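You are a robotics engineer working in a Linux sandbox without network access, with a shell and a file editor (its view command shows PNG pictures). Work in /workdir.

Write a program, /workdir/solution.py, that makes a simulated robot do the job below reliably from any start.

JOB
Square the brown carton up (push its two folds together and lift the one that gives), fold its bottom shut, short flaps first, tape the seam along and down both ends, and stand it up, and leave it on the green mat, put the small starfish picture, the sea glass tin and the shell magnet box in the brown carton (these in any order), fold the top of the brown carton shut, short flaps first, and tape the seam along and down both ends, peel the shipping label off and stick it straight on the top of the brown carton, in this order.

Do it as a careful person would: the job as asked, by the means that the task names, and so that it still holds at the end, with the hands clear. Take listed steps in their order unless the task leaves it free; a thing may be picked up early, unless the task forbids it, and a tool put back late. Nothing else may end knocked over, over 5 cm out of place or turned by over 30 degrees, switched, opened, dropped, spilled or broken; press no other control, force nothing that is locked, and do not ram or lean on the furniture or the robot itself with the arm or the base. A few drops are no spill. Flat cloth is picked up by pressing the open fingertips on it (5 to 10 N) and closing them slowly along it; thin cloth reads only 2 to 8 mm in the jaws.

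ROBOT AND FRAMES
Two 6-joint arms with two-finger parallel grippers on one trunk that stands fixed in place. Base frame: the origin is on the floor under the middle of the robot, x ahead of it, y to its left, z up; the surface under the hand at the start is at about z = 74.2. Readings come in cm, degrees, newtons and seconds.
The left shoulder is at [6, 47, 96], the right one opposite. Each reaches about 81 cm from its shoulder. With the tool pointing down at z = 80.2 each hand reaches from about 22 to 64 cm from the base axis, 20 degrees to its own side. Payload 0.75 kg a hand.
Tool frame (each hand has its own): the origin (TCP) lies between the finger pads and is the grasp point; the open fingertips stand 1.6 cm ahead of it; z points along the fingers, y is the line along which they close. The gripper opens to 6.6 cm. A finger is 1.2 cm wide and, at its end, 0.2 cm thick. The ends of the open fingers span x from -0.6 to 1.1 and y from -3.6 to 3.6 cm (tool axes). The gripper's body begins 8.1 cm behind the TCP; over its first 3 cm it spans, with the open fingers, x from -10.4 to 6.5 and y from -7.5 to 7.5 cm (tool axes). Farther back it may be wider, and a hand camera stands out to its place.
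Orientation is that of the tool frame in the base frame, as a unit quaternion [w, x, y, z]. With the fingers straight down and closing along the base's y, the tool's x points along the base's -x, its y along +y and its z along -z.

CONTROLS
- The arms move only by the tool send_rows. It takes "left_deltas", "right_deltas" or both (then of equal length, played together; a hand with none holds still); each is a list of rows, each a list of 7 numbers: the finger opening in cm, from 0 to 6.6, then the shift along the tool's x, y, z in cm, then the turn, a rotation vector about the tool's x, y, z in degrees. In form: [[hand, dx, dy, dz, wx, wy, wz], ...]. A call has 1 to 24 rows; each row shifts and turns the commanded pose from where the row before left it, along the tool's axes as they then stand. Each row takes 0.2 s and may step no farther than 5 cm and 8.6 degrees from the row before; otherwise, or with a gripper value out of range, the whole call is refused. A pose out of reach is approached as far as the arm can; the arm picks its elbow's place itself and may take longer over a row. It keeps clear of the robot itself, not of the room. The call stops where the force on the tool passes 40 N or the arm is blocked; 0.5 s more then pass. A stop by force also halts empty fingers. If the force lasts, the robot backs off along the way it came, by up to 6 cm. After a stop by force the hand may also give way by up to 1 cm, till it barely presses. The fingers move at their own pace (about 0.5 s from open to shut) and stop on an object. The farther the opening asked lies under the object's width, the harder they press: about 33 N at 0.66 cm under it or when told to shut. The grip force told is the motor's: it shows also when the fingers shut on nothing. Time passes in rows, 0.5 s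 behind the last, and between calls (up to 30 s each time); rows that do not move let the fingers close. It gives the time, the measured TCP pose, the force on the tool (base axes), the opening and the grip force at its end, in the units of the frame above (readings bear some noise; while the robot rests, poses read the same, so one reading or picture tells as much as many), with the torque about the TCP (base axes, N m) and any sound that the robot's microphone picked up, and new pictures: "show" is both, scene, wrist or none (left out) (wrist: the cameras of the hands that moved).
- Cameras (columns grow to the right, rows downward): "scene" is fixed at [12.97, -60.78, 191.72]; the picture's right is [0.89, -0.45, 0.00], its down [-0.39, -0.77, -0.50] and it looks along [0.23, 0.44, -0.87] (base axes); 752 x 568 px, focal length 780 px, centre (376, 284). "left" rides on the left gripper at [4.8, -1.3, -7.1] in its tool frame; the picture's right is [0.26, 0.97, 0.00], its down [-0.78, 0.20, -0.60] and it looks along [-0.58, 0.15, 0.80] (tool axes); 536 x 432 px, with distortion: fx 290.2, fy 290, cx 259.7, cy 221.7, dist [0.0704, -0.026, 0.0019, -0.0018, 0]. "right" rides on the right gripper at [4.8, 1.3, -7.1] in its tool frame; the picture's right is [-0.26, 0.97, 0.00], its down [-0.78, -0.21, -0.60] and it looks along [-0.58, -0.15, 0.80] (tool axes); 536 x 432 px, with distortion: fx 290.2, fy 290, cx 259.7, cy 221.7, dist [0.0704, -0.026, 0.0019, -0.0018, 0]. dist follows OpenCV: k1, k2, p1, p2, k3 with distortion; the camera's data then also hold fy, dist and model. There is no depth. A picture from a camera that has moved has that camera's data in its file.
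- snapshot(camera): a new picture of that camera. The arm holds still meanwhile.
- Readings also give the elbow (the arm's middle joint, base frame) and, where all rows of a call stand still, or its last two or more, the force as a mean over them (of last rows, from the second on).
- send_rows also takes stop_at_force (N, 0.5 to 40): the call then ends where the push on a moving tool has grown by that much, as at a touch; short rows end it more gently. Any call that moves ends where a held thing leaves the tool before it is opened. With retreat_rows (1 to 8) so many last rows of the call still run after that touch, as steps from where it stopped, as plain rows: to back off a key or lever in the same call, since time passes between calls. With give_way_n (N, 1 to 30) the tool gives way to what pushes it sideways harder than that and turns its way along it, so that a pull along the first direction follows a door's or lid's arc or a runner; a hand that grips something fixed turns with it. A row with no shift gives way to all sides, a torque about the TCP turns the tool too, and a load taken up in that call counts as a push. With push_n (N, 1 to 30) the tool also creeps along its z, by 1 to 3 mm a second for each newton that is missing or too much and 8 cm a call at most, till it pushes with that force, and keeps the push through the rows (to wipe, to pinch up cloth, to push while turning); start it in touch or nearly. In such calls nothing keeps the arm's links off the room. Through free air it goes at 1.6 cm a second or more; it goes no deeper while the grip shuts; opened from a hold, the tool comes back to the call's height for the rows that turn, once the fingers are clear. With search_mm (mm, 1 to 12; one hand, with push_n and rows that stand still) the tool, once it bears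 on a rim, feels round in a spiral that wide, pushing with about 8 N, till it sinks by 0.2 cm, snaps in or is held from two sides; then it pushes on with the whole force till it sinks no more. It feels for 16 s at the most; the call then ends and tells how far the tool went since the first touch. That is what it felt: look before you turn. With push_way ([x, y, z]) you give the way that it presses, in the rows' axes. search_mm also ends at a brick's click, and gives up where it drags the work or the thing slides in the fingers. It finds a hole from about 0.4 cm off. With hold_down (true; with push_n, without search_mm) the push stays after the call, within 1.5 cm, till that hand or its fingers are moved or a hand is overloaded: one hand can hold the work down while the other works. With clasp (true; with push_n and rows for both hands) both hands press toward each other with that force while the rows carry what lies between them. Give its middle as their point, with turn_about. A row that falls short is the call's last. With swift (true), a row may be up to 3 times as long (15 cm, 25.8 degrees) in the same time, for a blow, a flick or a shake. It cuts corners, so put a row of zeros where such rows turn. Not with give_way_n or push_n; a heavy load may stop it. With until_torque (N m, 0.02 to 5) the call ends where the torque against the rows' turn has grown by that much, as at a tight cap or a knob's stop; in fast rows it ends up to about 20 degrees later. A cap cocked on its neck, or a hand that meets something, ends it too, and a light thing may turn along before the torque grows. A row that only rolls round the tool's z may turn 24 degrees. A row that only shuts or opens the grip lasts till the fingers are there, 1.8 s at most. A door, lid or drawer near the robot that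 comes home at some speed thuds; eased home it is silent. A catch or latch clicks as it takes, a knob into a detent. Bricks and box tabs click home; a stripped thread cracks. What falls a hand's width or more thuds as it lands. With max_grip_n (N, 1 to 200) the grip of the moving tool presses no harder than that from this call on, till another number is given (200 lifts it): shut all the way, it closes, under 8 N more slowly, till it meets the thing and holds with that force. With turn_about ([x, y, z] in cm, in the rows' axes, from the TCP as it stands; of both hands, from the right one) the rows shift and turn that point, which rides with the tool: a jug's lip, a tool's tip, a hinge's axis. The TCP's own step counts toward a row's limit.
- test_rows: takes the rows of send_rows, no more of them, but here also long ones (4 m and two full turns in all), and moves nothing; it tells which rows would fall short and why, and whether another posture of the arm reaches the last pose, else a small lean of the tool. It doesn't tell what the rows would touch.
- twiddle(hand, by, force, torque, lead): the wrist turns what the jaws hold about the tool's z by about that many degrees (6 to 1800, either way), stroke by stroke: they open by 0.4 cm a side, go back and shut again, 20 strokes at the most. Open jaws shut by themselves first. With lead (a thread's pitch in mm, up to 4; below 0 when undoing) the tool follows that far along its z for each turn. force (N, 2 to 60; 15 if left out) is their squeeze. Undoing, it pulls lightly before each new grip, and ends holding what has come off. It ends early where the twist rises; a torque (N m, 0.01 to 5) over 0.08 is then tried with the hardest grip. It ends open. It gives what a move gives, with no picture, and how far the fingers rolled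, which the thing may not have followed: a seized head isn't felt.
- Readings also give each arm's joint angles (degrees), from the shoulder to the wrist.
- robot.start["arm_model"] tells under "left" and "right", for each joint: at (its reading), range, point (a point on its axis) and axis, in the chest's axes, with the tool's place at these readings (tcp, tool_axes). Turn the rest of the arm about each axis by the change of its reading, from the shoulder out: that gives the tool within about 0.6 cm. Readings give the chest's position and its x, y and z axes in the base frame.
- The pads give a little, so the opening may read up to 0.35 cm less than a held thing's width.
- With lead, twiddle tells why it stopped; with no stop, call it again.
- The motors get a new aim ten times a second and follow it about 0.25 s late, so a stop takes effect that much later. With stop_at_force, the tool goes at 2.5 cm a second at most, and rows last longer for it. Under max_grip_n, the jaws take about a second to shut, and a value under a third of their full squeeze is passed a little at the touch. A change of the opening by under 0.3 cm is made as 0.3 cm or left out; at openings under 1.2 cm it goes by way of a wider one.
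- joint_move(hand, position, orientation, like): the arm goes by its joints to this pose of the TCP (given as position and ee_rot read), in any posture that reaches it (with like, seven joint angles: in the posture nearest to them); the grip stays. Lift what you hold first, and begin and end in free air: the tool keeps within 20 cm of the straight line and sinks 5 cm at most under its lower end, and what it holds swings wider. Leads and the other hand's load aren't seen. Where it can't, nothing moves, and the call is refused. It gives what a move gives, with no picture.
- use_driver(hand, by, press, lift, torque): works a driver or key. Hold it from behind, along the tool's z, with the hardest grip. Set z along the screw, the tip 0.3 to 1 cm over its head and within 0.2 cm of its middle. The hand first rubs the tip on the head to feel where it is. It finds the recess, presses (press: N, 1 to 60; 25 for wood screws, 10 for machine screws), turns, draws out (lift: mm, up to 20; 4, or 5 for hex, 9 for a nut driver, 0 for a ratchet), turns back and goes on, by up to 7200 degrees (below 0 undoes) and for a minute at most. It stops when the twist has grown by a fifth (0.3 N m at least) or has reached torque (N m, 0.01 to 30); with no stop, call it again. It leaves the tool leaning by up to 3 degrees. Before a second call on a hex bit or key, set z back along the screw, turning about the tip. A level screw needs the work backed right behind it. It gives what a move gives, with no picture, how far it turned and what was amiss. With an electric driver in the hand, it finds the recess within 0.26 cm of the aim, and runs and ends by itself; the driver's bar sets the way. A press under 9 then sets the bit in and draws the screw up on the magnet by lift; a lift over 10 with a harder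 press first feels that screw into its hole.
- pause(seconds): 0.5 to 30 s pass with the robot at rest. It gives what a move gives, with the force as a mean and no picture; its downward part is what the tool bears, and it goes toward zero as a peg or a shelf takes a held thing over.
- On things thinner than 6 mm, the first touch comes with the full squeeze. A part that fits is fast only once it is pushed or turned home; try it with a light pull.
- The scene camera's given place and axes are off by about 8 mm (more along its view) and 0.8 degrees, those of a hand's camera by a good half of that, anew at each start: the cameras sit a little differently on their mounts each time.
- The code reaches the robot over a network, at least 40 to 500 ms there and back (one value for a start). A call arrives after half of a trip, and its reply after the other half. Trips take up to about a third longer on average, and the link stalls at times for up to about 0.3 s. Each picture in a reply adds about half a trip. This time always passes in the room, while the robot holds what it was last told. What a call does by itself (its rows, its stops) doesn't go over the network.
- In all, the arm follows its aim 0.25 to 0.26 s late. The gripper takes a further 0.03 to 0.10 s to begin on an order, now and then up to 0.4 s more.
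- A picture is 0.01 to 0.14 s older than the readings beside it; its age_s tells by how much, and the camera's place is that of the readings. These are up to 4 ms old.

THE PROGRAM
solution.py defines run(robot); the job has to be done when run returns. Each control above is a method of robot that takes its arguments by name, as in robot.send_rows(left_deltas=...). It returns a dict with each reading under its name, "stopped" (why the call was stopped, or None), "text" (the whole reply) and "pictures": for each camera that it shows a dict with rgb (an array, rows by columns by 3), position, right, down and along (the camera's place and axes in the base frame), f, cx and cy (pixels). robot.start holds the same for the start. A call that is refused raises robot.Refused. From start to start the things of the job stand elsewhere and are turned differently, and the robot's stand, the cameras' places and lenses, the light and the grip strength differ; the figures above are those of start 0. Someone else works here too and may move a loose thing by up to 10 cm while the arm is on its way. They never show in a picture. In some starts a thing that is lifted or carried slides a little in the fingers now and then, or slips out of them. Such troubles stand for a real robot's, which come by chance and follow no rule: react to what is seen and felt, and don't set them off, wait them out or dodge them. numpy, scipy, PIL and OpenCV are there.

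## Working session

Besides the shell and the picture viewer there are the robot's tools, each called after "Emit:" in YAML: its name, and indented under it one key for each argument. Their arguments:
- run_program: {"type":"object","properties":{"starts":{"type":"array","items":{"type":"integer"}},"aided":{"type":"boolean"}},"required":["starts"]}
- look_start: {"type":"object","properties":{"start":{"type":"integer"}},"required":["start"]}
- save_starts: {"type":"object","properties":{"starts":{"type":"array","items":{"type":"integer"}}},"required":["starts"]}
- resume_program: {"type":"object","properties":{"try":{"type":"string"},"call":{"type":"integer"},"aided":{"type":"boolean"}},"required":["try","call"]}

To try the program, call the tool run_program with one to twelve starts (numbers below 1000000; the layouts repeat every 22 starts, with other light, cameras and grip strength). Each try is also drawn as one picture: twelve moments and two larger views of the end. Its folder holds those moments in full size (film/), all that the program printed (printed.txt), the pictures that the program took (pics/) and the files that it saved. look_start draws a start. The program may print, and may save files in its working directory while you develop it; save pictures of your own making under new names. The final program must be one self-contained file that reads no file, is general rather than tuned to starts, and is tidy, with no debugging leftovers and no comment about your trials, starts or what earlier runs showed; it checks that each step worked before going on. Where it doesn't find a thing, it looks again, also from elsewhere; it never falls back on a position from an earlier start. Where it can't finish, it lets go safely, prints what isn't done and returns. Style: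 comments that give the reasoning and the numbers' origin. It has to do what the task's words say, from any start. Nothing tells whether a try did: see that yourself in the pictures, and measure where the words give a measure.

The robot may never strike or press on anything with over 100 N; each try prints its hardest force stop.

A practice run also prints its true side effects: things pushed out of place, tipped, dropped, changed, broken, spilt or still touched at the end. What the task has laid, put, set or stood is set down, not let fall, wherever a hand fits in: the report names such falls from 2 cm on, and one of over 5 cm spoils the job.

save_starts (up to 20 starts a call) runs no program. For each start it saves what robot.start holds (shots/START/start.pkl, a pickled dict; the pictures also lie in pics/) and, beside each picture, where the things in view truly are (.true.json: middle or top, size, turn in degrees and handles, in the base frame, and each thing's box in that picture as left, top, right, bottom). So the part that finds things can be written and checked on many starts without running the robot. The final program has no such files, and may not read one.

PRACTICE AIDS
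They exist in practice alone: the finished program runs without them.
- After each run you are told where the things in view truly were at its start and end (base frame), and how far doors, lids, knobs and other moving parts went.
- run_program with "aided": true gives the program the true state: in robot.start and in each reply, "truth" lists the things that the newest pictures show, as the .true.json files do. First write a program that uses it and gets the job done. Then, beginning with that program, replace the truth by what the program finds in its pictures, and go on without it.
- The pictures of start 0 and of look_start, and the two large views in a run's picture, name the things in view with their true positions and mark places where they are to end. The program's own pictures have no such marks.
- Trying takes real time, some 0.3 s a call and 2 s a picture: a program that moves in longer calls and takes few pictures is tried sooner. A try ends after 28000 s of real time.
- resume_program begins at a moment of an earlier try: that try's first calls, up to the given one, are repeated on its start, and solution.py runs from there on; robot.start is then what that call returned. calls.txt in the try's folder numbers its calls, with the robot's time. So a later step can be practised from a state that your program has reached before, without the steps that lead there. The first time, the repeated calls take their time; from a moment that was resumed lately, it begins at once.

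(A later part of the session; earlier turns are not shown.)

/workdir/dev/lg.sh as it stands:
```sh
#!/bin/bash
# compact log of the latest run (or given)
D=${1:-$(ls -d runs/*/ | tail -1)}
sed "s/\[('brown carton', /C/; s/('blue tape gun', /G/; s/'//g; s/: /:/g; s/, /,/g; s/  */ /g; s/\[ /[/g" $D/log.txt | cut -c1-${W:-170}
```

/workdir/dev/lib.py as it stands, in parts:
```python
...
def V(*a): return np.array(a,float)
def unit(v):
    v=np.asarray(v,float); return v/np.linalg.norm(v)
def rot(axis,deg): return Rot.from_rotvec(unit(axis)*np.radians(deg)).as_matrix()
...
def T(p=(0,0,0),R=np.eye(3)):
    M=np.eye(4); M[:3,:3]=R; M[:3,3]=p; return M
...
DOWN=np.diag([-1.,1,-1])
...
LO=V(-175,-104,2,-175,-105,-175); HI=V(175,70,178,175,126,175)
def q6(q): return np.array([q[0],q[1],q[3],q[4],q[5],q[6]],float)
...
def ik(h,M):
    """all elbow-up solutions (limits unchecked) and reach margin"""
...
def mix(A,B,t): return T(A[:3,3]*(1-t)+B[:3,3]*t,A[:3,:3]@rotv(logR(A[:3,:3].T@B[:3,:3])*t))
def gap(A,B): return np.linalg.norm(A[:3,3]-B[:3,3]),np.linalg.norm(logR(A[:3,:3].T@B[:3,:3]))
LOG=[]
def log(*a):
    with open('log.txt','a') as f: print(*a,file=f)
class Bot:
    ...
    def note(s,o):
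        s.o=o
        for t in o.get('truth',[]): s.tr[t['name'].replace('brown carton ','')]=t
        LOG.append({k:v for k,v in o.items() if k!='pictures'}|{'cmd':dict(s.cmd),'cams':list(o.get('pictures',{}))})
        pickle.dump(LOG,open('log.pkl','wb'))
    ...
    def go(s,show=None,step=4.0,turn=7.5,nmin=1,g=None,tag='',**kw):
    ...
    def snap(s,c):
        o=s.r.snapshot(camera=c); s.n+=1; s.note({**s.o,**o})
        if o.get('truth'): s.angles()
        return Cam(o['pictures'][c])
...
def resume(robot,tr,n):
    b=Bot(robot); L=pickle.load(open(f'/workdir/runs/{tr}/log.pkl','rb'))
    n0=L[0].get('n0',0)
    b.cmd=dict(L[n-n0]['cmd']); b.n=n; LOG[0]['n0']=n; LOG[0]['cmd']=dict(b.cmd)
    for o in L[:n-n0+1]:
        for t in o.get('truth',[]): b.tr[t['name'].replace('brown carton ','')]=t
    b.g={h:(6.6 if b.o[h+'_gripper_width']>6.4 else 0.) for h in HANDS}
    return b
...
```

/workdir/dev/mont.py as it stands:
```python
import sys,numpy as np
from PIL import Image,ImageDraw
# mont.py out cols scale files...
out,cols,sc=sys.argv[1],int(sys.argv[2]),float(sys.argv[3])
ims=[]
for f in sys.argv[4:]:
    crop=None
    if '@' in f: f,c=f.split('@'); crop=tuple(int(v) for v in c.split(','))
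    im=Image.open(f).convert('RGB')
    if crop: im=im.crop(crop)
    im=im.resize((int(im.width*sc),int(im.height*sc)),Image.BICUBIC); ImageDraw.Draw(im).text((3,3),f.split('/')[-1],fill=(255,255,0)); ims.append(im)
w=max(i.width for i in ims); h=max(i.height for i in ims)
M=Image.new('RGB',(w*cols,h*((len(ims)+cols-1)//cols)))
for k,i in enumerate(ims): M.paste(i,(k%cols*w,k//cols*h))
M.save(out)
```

```bash
cd /workdir; W=200 dev/lg.sh | sed 's/^ {[a-z]*[wf]:[^}]*}//'; D=$(ls -d runs/*/ | tail -1)pics; python3 dev/mont.py tmp/m.png 3 0.85 $(ls $D/*_right.png | tail -4 | head -2) $(ls $D/*_scene.png | tail -2) $(ls $D/*_left.png | tail -2)
```

```text
1 l p [39.83 12.3 92.34] e [-0.17 0.3 0.34] [0.3 0.3 0. ] F [-2.4,3.6,-0.4] g 6.59 q [46 28 76 0 76 46] 
1 r p [35.06 -41.87 99.72] e [0.06 0.13 -0.28] [0.5 1. -0.1] F [2.5,0.3,0.1] g 6.59 q [10 -10 113 1 78 10] 
 C[47.6,-3.5,74.4],-98.0,0),G[49.0,-42.3,76.9],17.0,0)]
2 r p [43.75 -45.28 84.29] e [-0.49 0.25 0.19] [1. 0.3 -0.2] F [-2.0,-0.1,-0.7] g 6.59 q [2 17 112 1 52 -16] 
3 r p [44.39 -45.3 80.45] e [0.15 0.23 0.35] [1.1 -0.4 -0.1] F [0.6,-0.7,1.3] g 6.59 q [2 22 112 2 45 -16] 
4 r p [44.29 -45.5 80.08] e [0.21 0.27 0.33] [1.1 -0.5 -0.2] F [-1.3,-0.3,1.1] g 6.59 q [2 23 112 0 45 -15] 
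 C[47.6,-3.5,74.4],-98.0,0),G[49.0,-42.3,76.9],17.0,0)]
5 r p [44.32 -45.36 76.17] e [0.24 0.41 0.42] [1.1 -0.3 -0.3] F [0.5,-0.4,1.0] g 6.59 q [2 28 113 0 39 -14] 
 C[47.6,-3.5,74.4],-98.0,0),G[49.0,-42.3,76.9],17.0,0)]
6 r p [44.25 -45.41 76.03] e [0.17 0.36 0.28] [0.9 -0.5 -0.4] F [0.0,-1.2,3.1] g 2.18 q [2 29 113 0 38 -14] 
 C[47.6,-3.5,74.4],-98.0,0),G[49.0,-42.2,76.9],16.0,0)]
7 r p [43.21 -45.58 85.84] e [-0.87 0.19 -1.91] [0.8 2.9 -0.1] F [0.0,0.3,-5.7] g 2.18 q [2 16 110 0 58 -14] 
 C[47.6,-3.5,74.4],-98.0,0),G[47.8,-42.2,83.7],19.0,29)]
{name:blue tape gun,centre:[47.8,-42.2,83.7],size:[30.7,12.5,5.8],yaw:19.0,tilt:29,foot_top_z:[73.6,93.7],handles:[[40.6,-46.5,88.2]]}
8 r p [43.74 -45.75 97.76] e [-0.34 0.02 -1.99] [0.8 3. -0.2] F [0.2,-0.3,-6.2] g 2.15 q [2 8 96 0 80 -15] 
9 r p [45.69 -31.39 102.3 ] e [0.02 -0.18 -1.5 ] [0.4 3. 0.1] F [3.8,-1.1,-4.8] g 2.15 q [-3 3 123 88 64 26] 
10 r p [46.51 -24.78 104.04] e [0.12 -0.24 -1.61] [-0.7 2.2 0.9] F [1.6,0.8,-6.8] g 2.15 q [27 -2 137 175 43 4] 
 C[47.6,-3.5,74.4],-98.0,0),G[50.5,-23.8,99.7],32.0,126)]
{name:blue tape gun,centre:[50.5,-23.8,99.7],size:[30.7,12.5,5.8],yaw:32.0,tilt:126,foot_top_z:[85.5,113.9],handles:[[44.8,-25.3,107.2]]}
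11 l p [43.8 -7.07 93.8 ] e [-0.24 2.3 -0.13] [2.5 2. 9.1] F [-1.6,2.5,-0.8] g 6.59 q [52 61 16 11 81 -23] 
 [G[50.4,-23.8,99.8],32.0,126)]
12 l p [41.22 -8.48 93.23] e [3.66 4. 0.15] [-1.5 1.1 -12.4] F [0.6,-0.3,0.2] g 6.59 q [56 62 15 4 82 -5] 
 [G[50.4,-23.8,99.8],32.0,126)]
```

View /workdir/tmp/m.png

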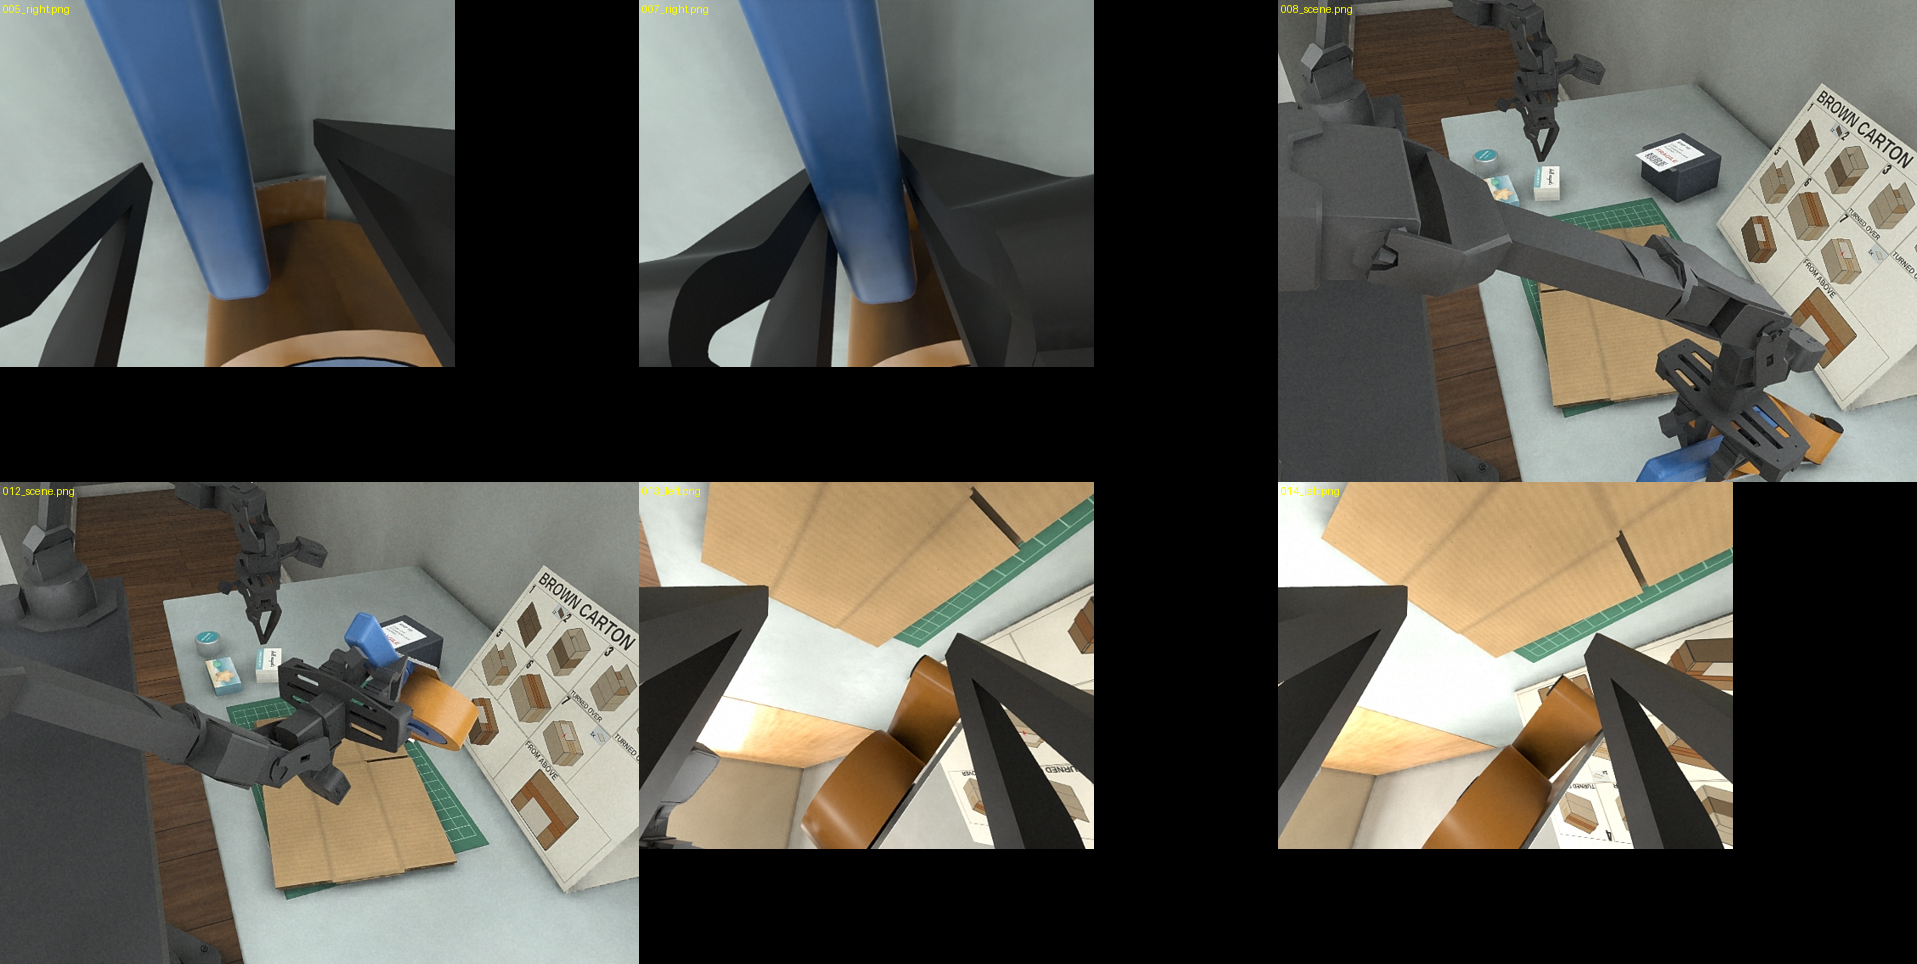

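```bash
cd /workdir
cat >> dev/lib.py <<'E'
def look(h,p,tgt,up=-Z):
    """tool pose whose camera sits at p and looks at tgt"""
    s=-1 if h=='left' else 1
    Rc=Rot.from_matrix(np.column_stack([[-0.26*s,0.97,0],[-0.78,-0.205*s,-0.60],[-0.58,-0.15*s,0.80]])).as_matrix()
    a=unit(V(*tgt)-V(*p)); d=unit(-up-a*(-up@a)); R=np.column_stack([np.cross(d,a),d,a])@Rc.T
    return T(V(*p)-R@V(4.8,1.3*s,-7.1),R)
RO=V(14.15,-5.1,0)
E
cat > dev/e5.py <<'E'
def run(robot):
    b=resume(robot,'008_start7',10)
    H=T([-5.5,-1.7,-0.3],rot(Y,-38)@DOWN)@T([0,0,0.5])
    def gun(p,head,phi):
        t=rot(Z,head)@X; R=np.column_stack([-Z,-t,np.cross(-Z,-t)])@rot(Z,-phi)
        return T(np.asarray(p)-R@RO,R)@H
    t=rot(Z,120)@X; p=V(47,-23,75.5+1.2); ph=-10
    b.go(right=gun(p+Z*8,120,ph),step=2,turn=5,left=look('left',[40,4,90],[46,-18,78]),show='both'); log(b.tr['blue tape gun'])
    b.go(right=gun(p+Z*3,120,ph),step=1)
    def pic():
        b.snap('left'); log(b.tr['blue tape gun']['centre'],b.tr['blue tape gun']['handles'])
    for z in (1,0,-0.5):
        b.go(right=gun(p+Z*z,120,ph),step=0.5); pic()
    p=p-Z*0.5
    for s in (3,6,10):
        b.go(right=gun(p+t*s,120,ph),step=0.5); pic()
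    p=p+t*10
    for z in (3,6):
        b.go(right=gun(p+Z*z,120,ph),step=0.5); pic()
    b.snap('scene')
E
cat dev/lib.py dev/e5.py > solution.py
```

```text
(no output)
```

Emit:
resume_program:
  try: "008_start7"
  call: 10
  aided: true

```text
start 7: the program ran to its end; ended at 39 s after 19 calls; force stops 0; side effects: order gun is still touched; picture: runs/009_start7/film.png
truly, at the start (base frame, cm): brown carton middle [47.6, -3.5, 74.4], turned -98.0 degrees; green mat top [47.8, -6.5, 74.2], turned -90.0 degrees; small starfish picture middle [34.0, 24.7, 75.6], turned -88.0 degrees; brown carton inside top [43.4, -2.9, 82.0], turned -98.0 degrees; sea glass tin middle [33.1, 36.7, 75.8], turned 51.0 degrees; shell magnet box middle [43.6, 24.9, 75.6], turned -105.0 degrees; shipping label middle [67.3, 18.4, 81.5], turned -74.0 degrees; brown carton left bottom flap middle [39.9, 1.1, 75.0], turned to 0.0 degrees (shut 90.0, open 0.0); brown carton back bottom flap middle [37.0, -17.1, 75.3], turned to 0.0 degrees (shut 90.0, open 0.0); brown carton front bottom flap middle [39.0, -2.3, 74.4], turned to 0.0 degrees (shut 90.0, open 0.0); brown carton right bottom flap middle [36.9, -20.7, 74.6], turned to -0.0 degrees (shut 90.0, open 0.0); brown carton left wall middle [48.1, 0.0, 75.0], turned to 2.0 degrees (shut 90.0, open 0.0); brown carton back wall middle [45.5, -18.3, 75.3], turned to 178.0 degrees (shut 90.0, open 0.0); brown carton right wall middle [45.0, -21.8, 74.6], turned to 2.0 degrees (shut 90.0, open 0.0); brown carton left top flap middle [56.2, -1.1, 75.0], turned to 0.0 degrees (shut 90.0, open 0.0); label feeder middle [69.8, 19.1, 77.7], turned -74.0 degrees
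truly, at the end (base frame, cm): brown carton middle [47.6, -3.5, 74.4], turned -98.0 degrees; green mat top [47.8, -6.5, 74.2], turned -90.0 degrees; small starfish picture middle [34.0, 24.7, 75.6], turned -88.0 degrees; brown carton inside top [43.4, -2.9, 82.0], turned -98.0 degrees; sea glass tin middle [33.1, 36.7, 75.8], turned 51.0 degrees; shell magnet box middle [43.6, 24.9, 75.6], turned -105.0 degrees; shipping label middle [67.3, 18.4, 81.5], turned -74.0 degrees; blue tape gun middle [50.5, -23.0, 97.6], turned 28.0 degrees; brown carton left bottom flap middle [39.9, 1.1, 75.0], turned to 0.0 degrees (shut 90.0, open 0.0); brown carton left wall middle [48.1, 0.0, 75.0], turned to 2.0 degrees (shut 90.0, open 0.0); brown carton front bottom flap middle [39.0, -2.3, 74.4], turned to 0.0 degrees (shut 90.0, open 0.0); brown carton left top flap middle [56.2, -1.1, 75.0], turned to 0.0 degrees (shut 90.0, open 0.0); brown carton front top flap middle [56.1, -4.7, 74.4], turned to 0.0 degrees (shut 90.0, open 0.0); brown carton back bottom flap middle [37.0, -17.1, 75.3], turned to 0.0 degrees (shut 90.0, open 0.0); brown carton back wall middle [45.5, -18.3, 75.3], turned to 178.0 degrees (shut 90.0, open 0.0); brown carton right wall middle [45.0, -21.8, 74.6], turned to 2.0 degrees (shut 90.0, open 0.0)
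truly, parts that move: brown carton left bottom flap turns from 90 (shut) to 0 (open) degrees: 0 at the start, 0 to 0 on the way, 0 at the end; brown carton back bottom flap turns from 90 (shut) to 0 (open) degrees: 0 at the start, 0 to 0 on the way, 0 at the end; brown carton front bottom flap turns from 90 (shut) to 0 (open) degrees: 0 at the start, 0 to 0 on the way, 0 at the end; brown carton right bottom flap turns from 90 (shut) to 0 (open) degrees: -0 at the start, -0 to -0 on the way, -0 at the end; brown carton left wall turns from 90 (shut) to 0 (open) degrees: 2 at the start, 2 to 2 on the way, 2 at the end; brown carton back wall turns from 90 (shut) to 0 (open) degrees: 178 at the start, 178 to 178 on the way, 178 at the end; brown carton right wall turns from 90 (shut) to 0 (open) degrees: 2 at the start, 2 to 2 on the way, 2 at the end; brown carton left top flap turns from 90 (shut) to 0 (open) degrees: 0 at the start, 0 to 0 on the way, 0 at the end
```

```bash
cd /workdir; W=200 dev/lg.sh | sed 's/^ {[a-z]*[wf]:[^}]*}//'; D=$(ls -d runs/*/ | tail -1)pics; python3 dev/mont.py tmp/m.png 3 1 $(ls $D/*_left.png | tail -6)
```

```text
11 l p [40.65 6.72 89.9 ] e [-1.37 9.99 4.17] [9.2 15.4 56.2] F [-3.1,4.6,0.7] g 6.59 q [50 32 75 -1 63 18] 
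11 r p [46.81 -24.49 102.98] e [-0.79 -1.85 -1.36] [18.1 -15.7 3.2] F [0.9,0.3,-7.0] g 2.15 q [28 -5 132 175 22 2] 
 C[47.6,-3.5,74.4],-98.0,0),G[50.2,-24.5,98.2],24.0,113)]
{name:blue tape gun,centre:[50.2,-24.5,98.2],size:[30.7,12.5,5.8],yaw:24.0,tilt:113,foot_top_z:[82.6,113.8],handles:[[45.8,-24.5,106.7]]}
12 r p [47.9 -23.57 101.18] e [0.3 -0.93 1.84] [19.1 -17.3 3.6] F [-2.6,-1.1,-3.5] g 2.15 q [28 1 132 176 29 1] 
13 r p [48.44 -22.94 99.38] e [0.84 -0.3 2.04] [19.4 -17.2 4. ] F [-2.2,-1.4,-2.3] g 2.15 q [29 5 131 176 33 1] 
 C[47.6,-3.5,74.4],-98.0,0),G[51.8,-22.6,94.7],26.0,115)]
[51.8,-22.6,94.7] [[47.2,-23.0,103.1]]
15 r p [48.81 -22.68 98.61] e [1.21 -0.04 2.27] [19.5 -17.1 4.1] F [-2.7,-1.0,-2.7] g 2.15 q [29 7 130 176 34 1] 
 C[47.6,-3.5,74.4],-98.0,0),G[52.2,-22.4,93.9],27.0,115)]
[52.2,-22.4,93.9] [[47.6,-22.7,102.3]]
17 r p [48.92 -22.5 98.03] e [1.32 0.14 2.19] [19.5 -17.1 4.1] F [-2.5,-1.8,-3.0] g 2.15 q [29 8 130 176 35 1] 
 C[47.6,-3.5,74.4],-98.0,0),G[52.4,-22.2,93.3],27.0,115)]
[52.4,-22.2,93.3] [[47.8,-22.6,101.7]]
19 r p [48.95 -22.48 98.04] e [2.85 -2.43 2.2 ] [19.5 -17.1 4.1] F [-2.6,-1.4,-2.6] g 2.15 q [29 8 130 176 35 1] 
 C[47.6,-3.5,74.4],-98.0,0),G[52.4,-22.2,93.4],27.0,115)]
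[52.4,-22.2,93.4] [[47.8,-22.5,101.7]]
21 r p [48.81 -22.16 98.05] e [4.21 -4.71 2.21] [19.8 -16.9 4.8] F [-1.2,-0.7,-4.0] g 2.15 q [29 8 130 175 35 2] 
 C[47.6,-3.5,74.4],-98.0,0),G[52.2,-21.8,93.4],28.0,115)]
[52.2,-21.8,93.4] [[47.7,-22.3,101.7]]
23 r p [48.45 -21.5 97.94] e [5.85 -7.52 2.1 ] [19.7 -16.6 5.4] F [-1.8,-0.1,-4.5] g 2.15 q [30 8 130 176 35 1] 
 C[47.6,-3.5,74.4],-98.0,0),G[51.8,-21.1,93.2],28.0,115)]
[51.8,-21.1,93.2] [[47.3,-21.6,101.6]]
25 r p [47.94 -22.27 99.62] e [5.34 -8.29 0.78] [19.2 -15.5 5.4] F [3.7,1.9,-6.4] g 2.15 q [29 4 130 173 30 4] 
 C[47.6,-3.5,74.4],-98.0,0),G[51.2,-22.0,94.8],28.0,114)]
[51.2,-22.0,94.8] [[46.9,-22.4,103.3]]
27 r p [47.18 -23.25 102.42] e [4.58 -9.27 0.58] [19.3 -15.6 5.5] F [3.0,1.6,-4.9] g 2.15 q [28 -2 131 169 25 7] 
 C[47.6,-3.5,74.4],-98.0,0),G[50.5,-23.0,97.6],28.0,114)]
[50.5,-23.0,97.6] [[46.1,-23.4,106.0]]
 C[47.6,-3.5,74.4],-98.0,0),G[50.5,-23.0,97.6],28.0,114)]
```

View /workdir/tmp/m.png

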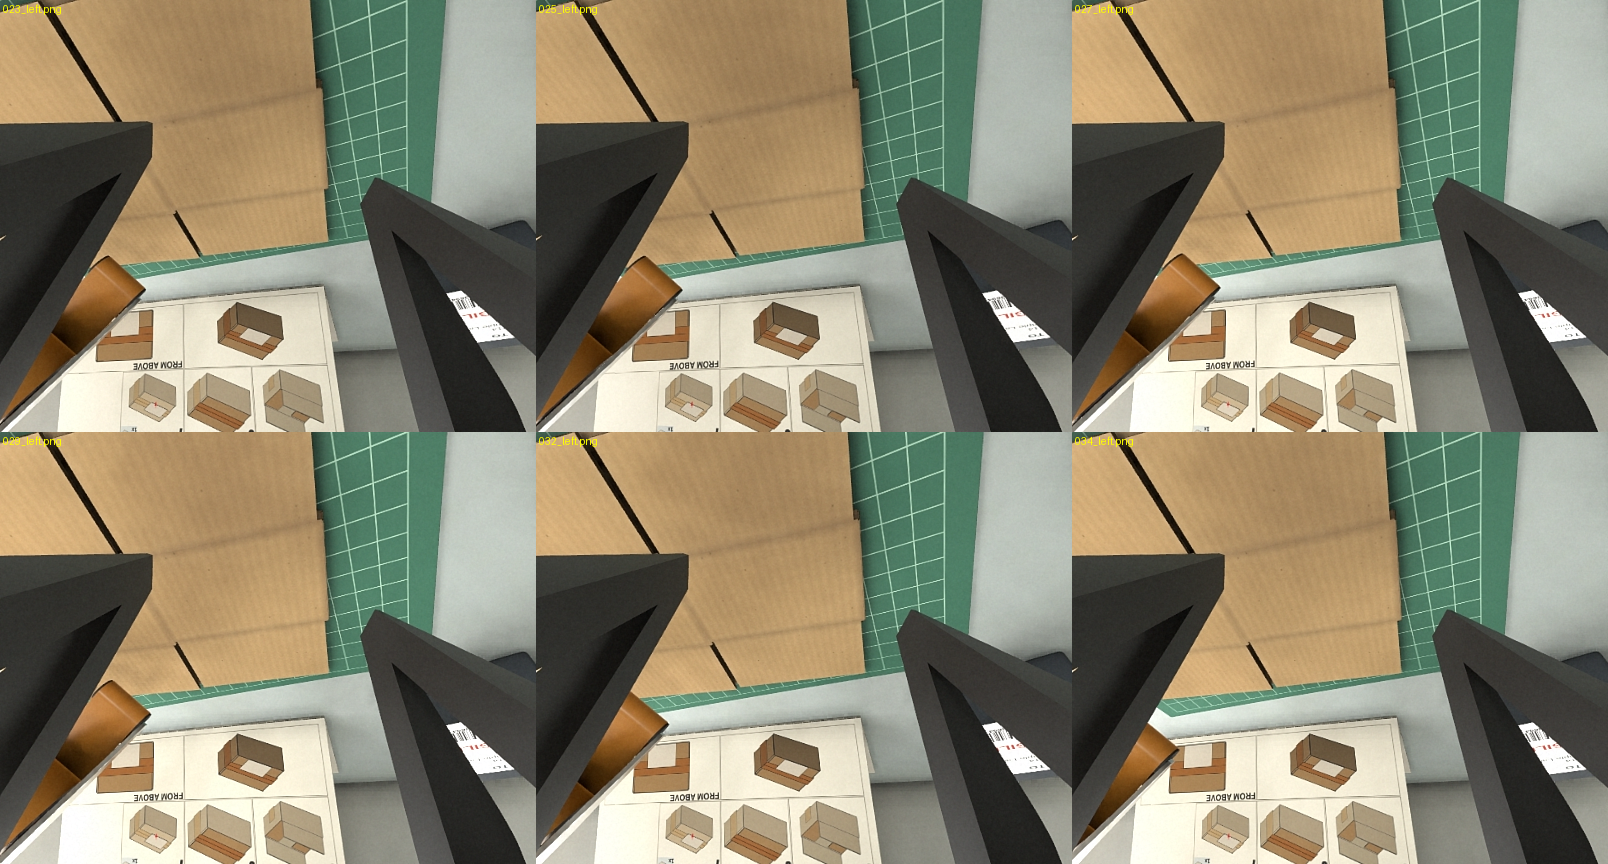

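```bash
cd /workdir; cat >> dev/lib.py <<'E'
def follow(h,q,path):
    """joint path along poses, on the continuous branch; returns (qs, worst margin in deg or cm*5)"""
    qs=[]; worst=99
    for M in path:
        sols,m=ik(h,M)
        sols=[np.where(np.isin(range(6),(3,5)),q+(s-q+180)%360-180,s) for s in sols]
        q=min(sols,key=lambda s:np.abs(s-q).sum()); qs.append(q)
        worst=min(worst,(q-LO).min(),(HI-q).min(),m*5)
    return np.array(qs),worst
def dense(ps,step=2,turn=4):
    out=[ps[0]]
    for A,B in zip(ps,ps[1:]):
        d,a=gap(A,B); n=int(max(1,np.ceil(d/step),np.ceil(a/turn))); out+=[mix(A,B,k/n) for k in range(1,n+1)]
    return out
E
cat > tmp/t.py <<'E'
import sys; sys.path.insert(0,'dev')
from lib import *
L=pickle.load(open('runs/008_start7/log.pkl','rb')); o=L[8]
H=T([-5.5,-1.7,-0.3],rot(Y,-38)@DOWN)@T([0,0,0.5])
def gun(p,head,phi):
    t=rot(Z,head)@X; R=np.column_stack([-Z,-t,np.cross(-Z,-t)])@rot(Z,-phi)
    return T(np.asarray(p)-R@RO,R)@H
for head in (30,45,60,150,180,200,230):
    t=rot(Z,head)@X; p=V(44,-15,76.7)-t*5
    ps=[o['cmd']['right'],gun(p+Z*8,head,-10),gun(p,head,-10),gun(p+t*10,head,-10),gun(p+t*12+Z*4,head,45)]
    qs,w=follow('right',q6(o['right_joint angles']),dense(ps)); print(head,round(w),qs.min(0).round(),qs.max(0).round(),np.abs(qs[:,4]).min().round())
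for p,tg in (([40,8,92],[44,-15,78]),([52,5,92],[44,-15,78])):
  for up in (Z,-Z): print(ik('left',look('left',p,tg,up)))
E
python3 tmp/t.py
```

```text
30 -8 [  2.   5.  12. -65.  78. -93.] [ 67.  67. 110.  -1. 122.   4.] 78.0
45 8 [  2.   5.  38. -79.  64. -90.] [ 64.  53. 123.  -1. 104.   6.] 64.0
60 26 [  2.   5.  59. -99.  50. -90.] [ 58.  42. 133.  -1.  93.  10.] 50.0
150 35 [  2.   5.  88.  -1.   8. -14.] [ 43.  35. 120.  74.  85. 115.] 8.0
180 11 [  2.   5.  42.  -1.  43. -14.] [ 29.  59. 115.  69.  96. 127.] 43.0
200 -20 [  2.   5.  12.  -1.  65. -14.] [ 23.  74. 105.  63. 116. 133.] 65.0
230 -52 [  2.   5.  12.  -1.  80. -14.] [ 31.  75.  95.  57. 134. 120.] 80.0
([array([ 40.12,  48.16, 101.13, 137.79,  72.41,   5.35]), array([  40.12,   48.16,  101.13,  -42.21,  -72.41, -174.65])], np.float64(17.677827678939714))
([array([ 48.73,  38.11,  71.51,  14.49,  51.94, -53.33]), array([  48.73,   38.11,   71.51, -165.51,  -51.94,  126.67])], np.float64(8.171137364100822))
([array([30.92, 79.19, 29.33, 96.45, 82.61, 55.94]), array([  30.92,   79.19,   29.33,  -83.55,  -82.61, -124.06])], np.float64(0.7477117448853292))
([array([ 42.57,  69.41,  11.97,  18.86,  91.06, -82.44]), array([  42.57,   69.41,   11.97, -161.14,  -91.06,   97.56])], np.float64(-2.551322280945996))
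```

```bash
cd /workdir; cat > dev/e5.py <<'E'
def run(robot):
    b=resume(robot,'008_start7',8)
    H=T([-5.5,-1.7,-0.3],rot(Y,-38)@DOWN)@T([0,0,0.5])
    def gun(p,head,phi):
        t=rot(Z,head)@X; R=np.column_stack([-Z,-t,np.cross(-Z,-t)])@rot(Z,-phi)
        return T(np.asarray(p)-R@RO,R)@H
    hd=60
    t=rot(Z,hd)@X; p=V(41,-21,75.5+1.2); ph=-10
    b.go(right=gun(p+Z*10,hd,ph),step=2,turn=5,left=look('left',[34,4,92],[44,-15,78],-Z),show='both'); log(b.tr['blue tape gun'])
    b.go(right=gun(p+Z*5,hd,ph),step=1)
    def pic():
        b.snap('left'); b.snap('scene'); log(b.tr['blue tape gun']['centre'],b.tr['blue tape gun']['handles'])
    for z in (1,0,-1):
        b.go(right=gun(p+Z*z,hd,ph),step=0.5); pic()
    p=p-Z*1
    for s in (3,6,10):
        b.go(right=gun(p+t*s,hd,ph),step=0.5); pic()
    p=p+t*10
    for z in (3,6):
        b.go(right=gun(p+Z*z,hd,ph),step=0.5); pic()
E
cat dev/lib.py dev/e5.py > solution.py
```

```text
(no output)
```

Emit:
resume_program:
  try: "008_start7"
  call: 8
  aided: true

```text
start 7: the program ran to its end; ended at 39 s after 27 calls; force stops 0; side effects: order gun is still touched; picture: runs/010_start7/film.png
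truly, at the start (base frame, cm): brown carton middle [47.6, -3.5, 74.4], turned -98.0 degrees; green mat top [47.8, -6.5, 74.2], turned -90.0 degrees; small starfish picture middle [34.0, 24.7, 75.6], turned -88.0 degrees; brown carton inside top [43.4, -2.9, 82.0], turned -98.0 degrees; sea glass tin middle [33.1, 36.7, 75.8], turned 51.0 degrees; shell magnet box middle [43.6, 24.9, 75.6], turned -105.0 degrees; shipping label middle [67.3, 18.4, 81.5], turned -74.0 degrees; brown carton left bottom flap middle [39.9, 1.1, 75.0], turned to 0.0 degrees (shut 90.0, open 0.0); brown carton back bottom flap middle [37.0, -17.1, 75.3], turned to 0.0 degrees (shut 90.0, open 0.0); brown carton front bottom flap middle [39.0, -2.3, 74.4], turned to 0.0 degrees (shut 90.0, open 0.0); brown carton right bottom flap middle [36.9, -20.7, 74.6], turned to -0.0 degrees (shut 90.0, open 0.0); brown carton left wall middle [48.1, 0.0, 75.0], turned to 2.0 degrees (shut 90.0, open 0.0); brown carton back wall middle [45.5, -18.3, 75.3], turned to 178.0 degrees (shut 90.0, open 0.0); brown carton right wall middle [45.0, -21.8, 74.6], turned to 2.0 degrees (shut 90.0, open 0.0); brown carton left top flap middle [56.2, -1.1, 75.0], turned to 0.0 degrees (shut 90.0, open 0.0); label feeder middle [69.8, 19.1, 77.7], turned -74.0 degrees
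truly, at the end (base frame, cm): brown carton middle [47.6, -3.5, 74.4], turned -98.0 degrees; green mat top [47.8, -6.5, 74.2], turned -90.0 degrees; small starfish picture middle [34.0, 24.7, 75.6], turned -88.0 degrees; brown carton inside top [43.4, -2.9, 82.0], turned -98.0 degrees; sea glass tin middle [33.1, 36.7, 75.8], turned 51.0 degrees; shell magnet box middle [43.6, 24.9, 75.6], turned -105.0 degrees; shipping label middle [67.3, 18.4, 81.5], turned -74.0 degrees; blue tape gun middle [40.9, -21.8, 94.5], turned -127.0 degrees; brown carton left bottom flap middle [39.9, 1.1, 75.0], turned to 0.0 degrees (shut 90.0, open 0.0); brown carton front bottom flap middle [39.0, -2.3, 74.4], turned to -0.0 degrees (shut 90.0, open 0.0); brown carton left wall middle [48.1, 0.0, 75.0], turned to 2.0 degrees (shut 90.0, open 0.0); brown carton back bottom flap middle [37.0, -17.1, 75.3], turned to 0.0 degrees (shut 90.0, open 0.0); brown carton back wall middle [45.5, -18.3, 75.3], turned to 178.0 degrees (shut 90.0, open 0.0); brown carton right bottom flap middle [36.9, -20.7, 74.6], turned to 0.0 degrees (shut 90.0, open 0.0); brown carton left top flap middle [56.2, -1.1, 75.0], turned to 0.0 degrees (shut 90.0, open 0.0); brown carton front top flap middle [56.1, -4.7, 74.4], turned to -0.0 degrees (shut 90.0, open 0.0)
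truly, parts that move: brown carton left bottom flap turns from 90 (shut) to 0 (open) degrees: 0 at the start, 0 to 0 on the way, 0 at the end; brown carton back bottom flap turns from 90 (shut) to 0 (open) degrees: 0 at the start, 0 to 0 on the way, 0 at the end; brown carton front bottom flap turns from 90 (shut) to 0 (open) degrees: 0 at the start, 0 to 0 on the way, -0 at the end; brown carton right bottom flap turns from 90 (shut) to 0 (open) degrees: -0 at the start, -0 to -0 on the way, 0 at the end; brown carton left wall turns from 90 (shut) to 0 (open) degrees: 2 at the start, 2 to 2 on the way, 2 at the end; brown carton back wall turns from 90 (shut) to 0 (open) degrees: 178 at the start, 178 to 178 on the way, 178 at the end; brown carton right wall turns from 90 (shut) to 0 (open) degrees: 2 at the start, 2 to 2 on the way, 2 at the end; brown carton left top flap turns from 90 (shut) to 0 (open) degrees: 0 at the start, 0 to 0 on the way, 0 at the end
```

```bash
cd /workdir; W=200 dev/lg.sh | sed 's/^ {[a-z]*[wf]:[^}]*}//' | uniq; D=$(ls -d runs/*/ | tail -1)pics; python3 dev/mont.py tmp/m.png 3 1 $(ls $D/*_left.png | tail -6)
```

```text
9 l p [37.82 0.5 88.12] e [0.02 0.32 0.22] [0.6 -0.3 0.3] F [-3.0,4.4,-0.6] g 6.59 q [56 35 74 -1 54 -7] 
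9 r p [41.72 -25.75 105.14] e [-0.31 -0.2 -0.06] [0.8 0.8 -1.1] F [-3.1,-2.3,-4.2] g 2.15 q [51 13 86 -45 92 -74] 
10 l p [37.43 -1.88 87.24] e [0.09 0.4 0.19] [0.5 -0.2 0.2] F [-3.2,4.0,0.1] g 6.59 q [57 38 72 2 51 -21] 
10 r p [41.45 -21.34 106.17] e [-0.16 -0. -0.17] [1.1 0.3 -1.3] F [0.3,0.9,-3.4] g 2.15 q [57 14 87 -52 88 -91] 
 C[47.6,-3.5,74.4],-98.0,0),G[39.6,-23.8,101.2],-129.0,89)]
{name:blue tape gun,centre:[39.6,-23.8,101.2],size:[30.7,12.5,5.8],yaw:-129.0,tilt:89,foot_top_z:[84.9,117.5],handles:[[41.7,-20.9,110.0]]}
11 r p [41.34 -21.45 101.54] e [-0.27 -0.11 0.2 ] [1.2 0.1 -1.1] F [0.3,0.0,-2.2] g 2.15 q [57 15 93 -52 82 -84] 
12 r p [41.37 -21.33 97.68] e [-0.24 0.01 0.34] [1.3 0.1 -1.2] F [-0.2,-0.1,-2.3] g 2.15 q [57 18 97 -53 79 -79] 
 C[47.6,-3.5,74.4],-98.0,0),G[39.8,-23.7,92.8],-125.0,89)]
[39.8,-23.7,92.8] [[41.8,-20.8,101.7]]
15 r p [41.42 -21.3 96.64] e [-0.19 0.04 0.3 ] [1.3 0.1 -1.2] F [0.5,0.0,-3.6] g 2.15 q [57 19 98 -53 78 -77] 
 C[47.6,-3.5,74.4],-98.0,0),G[39.9,-23.7,91.7],-125.0,89)]
[39.9,-23.7,91.7] [[41.8,-20.8,100.6]]
18 r p [41.53 -21.26 96.08] e [-0.08 0.08 0.74] [1. -0.6 -0.9] F [-0.8,0.7,3.2] g 2.15 q [57 20 98 -54 77 -76] 
 C[47.6,-3.5,74.8],-98.0,2),G[40.1,-23.6,91.2],-123.0,90)]
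[40.1,-23.6,91.2] [[41.9,-20.7,100.1]]
21 r p [42.8 -19.48 96.13] e [-0.31 -0.74 0.79] [0.3 -0.3 -0.1] F [-1.8,-3.9,3.9] g 2.15 q [57 23 92 -54 78 -79] 
 C[47.6,-3.5,74.8],-98.0,2),G[41.3,-21.9,91.3],-122.0,90)]
[41.3,-21.9,91.3] [[43.1,-18.9,100.1]]
24 r p [42.81 -19.46 96.13] e [-1.8 -3.32 0.79] [0.3 -0.3 -0.1] F [-1.7,-3.6,4.2] g 2.15 q [57 23 92 -54 78 -79] 
 C[47.6,-3.5,74.8],-98.0,2),G[41.3,-21.9,91.3],-122.0,90)]
[41.3,-21.9,91.3] [[43.1,-18.9,100.1]]
27 r p [42.82 -19.45 96.13] e [-3.79 -6.77 0.79] [0.4 -0.4 -0. ] F [-2.0,-3.2,3.3] g 2.15 q [57 23 92 -54 78 -79] 
 C[47.6,-3.5,74.8],-98.0,2),G[41.3,-21.9,91.3],-122.0,90)]
[41.3,-21.9,91.3] [[43.1,-18.9,100.1]]
30 r p [42.6 -19.39 96.99] e [-4.01 -6.71 -1.35] [-0.5 1.2 -0.8] F [-0.7,-1.0,-5.4] g 2.15 q [57 23 90 -53 80 -82] 
 C[47.6,-3.5,74.4],-98.0,0),G[40.9,-21.9,92.2],-127.0,89)]
[40.9,-21.9,92.2] [[43.0,-18.8,101.0]]
33 r p [42.73 -19.19 99.26] e [-3.88 -6.51 -2.08] [-1.4 1.7 -0.6] F [0.5,0.8,-6.5] g 2.15 q [57 22 87 -52 84 -86] 
 C[47.6,-3.5,74.4],-98.0,0),G[40.9,-21.8,94.5],-127.0,89)]
[40.9,-21.8,94.5] [[43.1,-18.5,103.2]]
```

View /workdir/tmp/m.png

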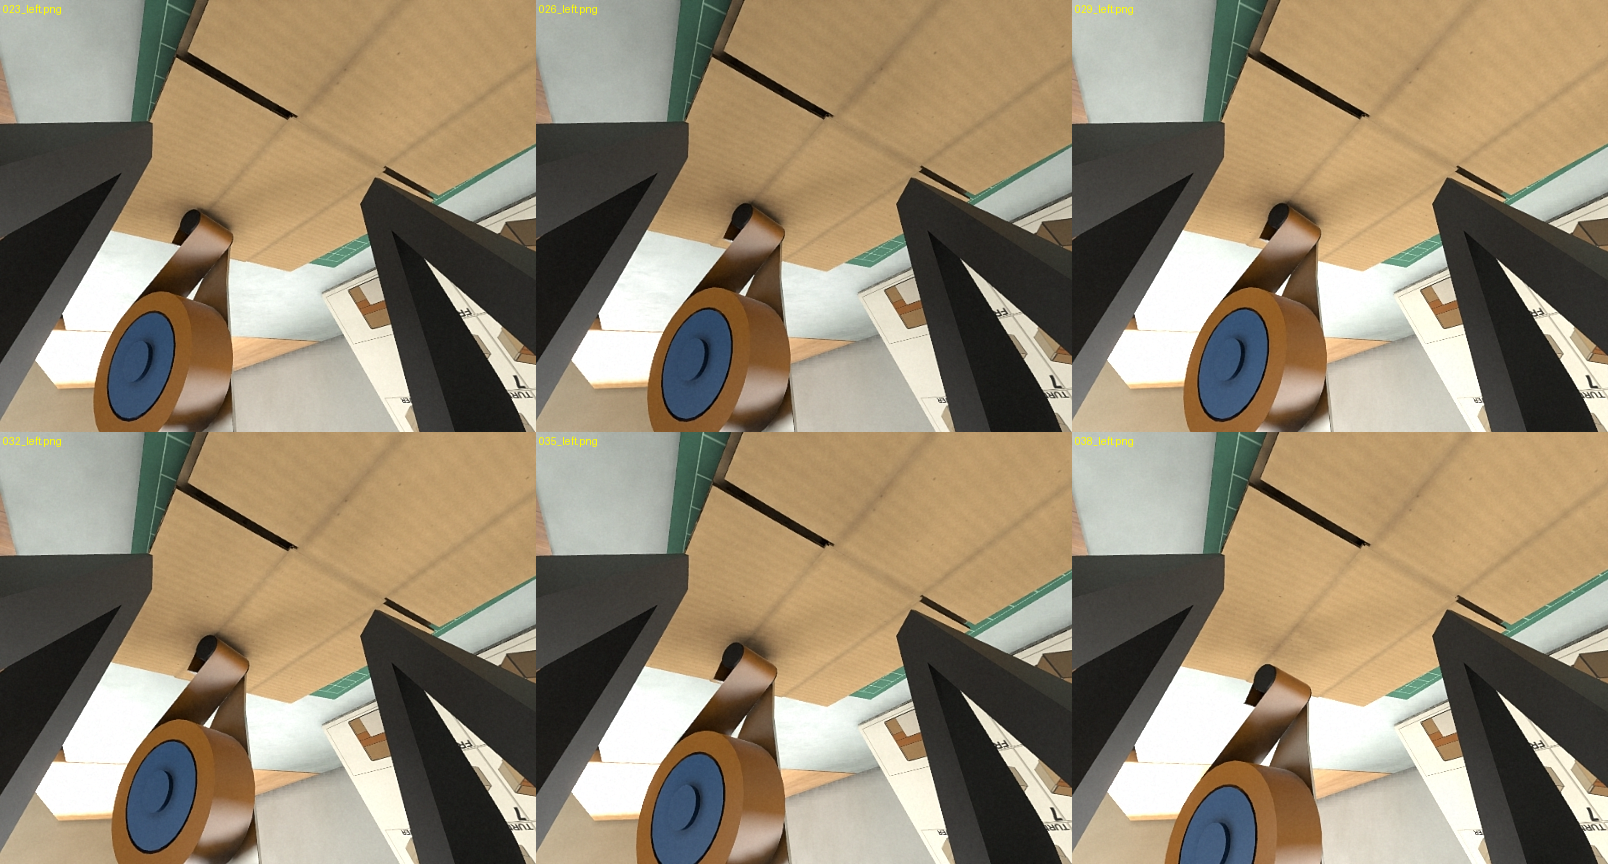

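```bash
cd /workdir; python3 - <<'E'
import pickle
L=pickle.load(open('runs/010_start7/log.pkl','rb'))
seen=set()
for i,o in enumerate(L):
    for l in o['text'].split('\n'):
        if not l.startswith(('left_','right_','chest','time','left joints','right joints')): print(i+8,l[:400])
print(L[16].keys())
E
python3 dev/mont.py tmp/m.png 2 1 $(ls runs/010_start7/pics/*_scene.png | tail -3|head -1)  runs/010_start7/film/$(ls runs/010_start7/film | tail -1); ls runs/010_start7/film
```

```text
13 taken
14 taken
16 taken
17 taken
19 taken
20 taken
21 right hand out of reach, approached as far as the arm can: row 6 (row 6: the arm would meet the other arm; short by 0.5 cm and 0.0 degrees)
22 taken
23 taken
24 right hand out of reach, approached as far as the arm can: row 1 (row 1: the arm would meet the other arm; short by 0.5 cm and 0.0 degrees)
25 taken
26 taken
27 right hand out of reach, approached as far as the arm can: row 1 (row 1: the arm would meet the other arm; short by 0.5 cm and 0.0 degrees)
28 taken
29 taken
31 taken
32 taken
34 taken
35 taken
dict_keys(['stopped', 'text', 'time_s', 'left_position', 'left_ee_rot', 'left_wrist_force', 'left_torque', 'left_gripper_width', 'left_gripper_force', 'left_joint angles', 'left_elbow', 'right_position', 'right_ee_rot', 'right_wrist_force', 'right_torque', 'right_gripper_width', 'right_gripper_force', 'right_joint angles', 'right_elbow', 'right hand out of reach, approached as far as the arm can', "right joints allow a turn about the tool's z of", 'chest position', 'chest axes', 'truth', 'cmd', 'cams'])
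00_0s.png
01_5s.png
02_12s.png
03_21s.png
04_26s.png
05_28s.png
06_29s.png
07_31s.png
08_33s.png
09_36s.png
10_39s.png
11_39s.png
```

View /workdir/tmp/m.png

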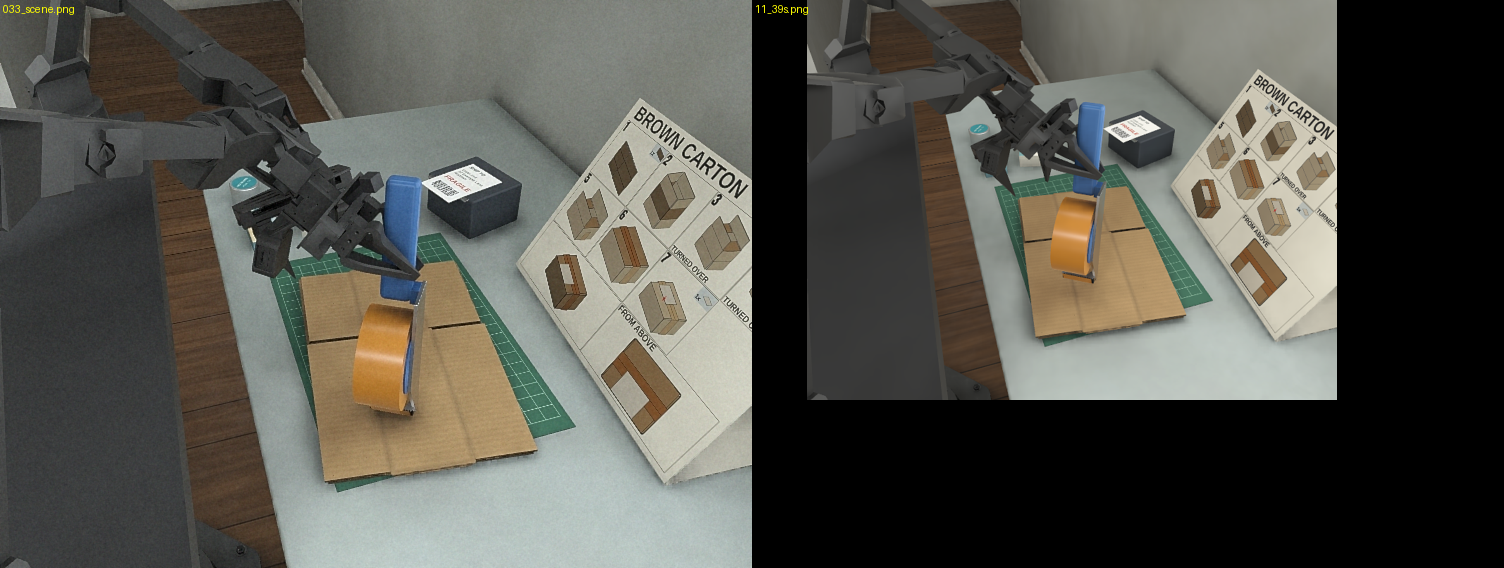

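```bash
cd /workdir; python3 - <<'E'
s=open('dev/lib.py').read()
s=s.replace("        LOG.append(","""        for l in o['text'].split('\\n'):
            if not l.startswith(('left_','right_','chest','time','left joints','right joints','taken','stopped')): log('!!',l[:250])
        LOG.append(""")
open('dev/lib.py','w').write(s)
s=open('dev/e5.py').read()
s=s.replace("look('left',[34,4,92],[44,-15,78],-Z)","look('left',[36,22,96],[44,-15,78],-Z)").replace("(1,0,-1)","(0,-1.7)").replace("p=p-Z*1","p=p-Z*1.7")
s=s.replace("b.snap('left'); b.snap('scene'); log(b.tr['blue tape gun']['centre'],b.tr['blue tape gun']['handles'])","b.snap('left'); b.snap('scene')")
open('dev/e5.py','w').write(s)
E
cat dev/lib.py dev/e5.py > solution.py
```

```text
(no output)
```

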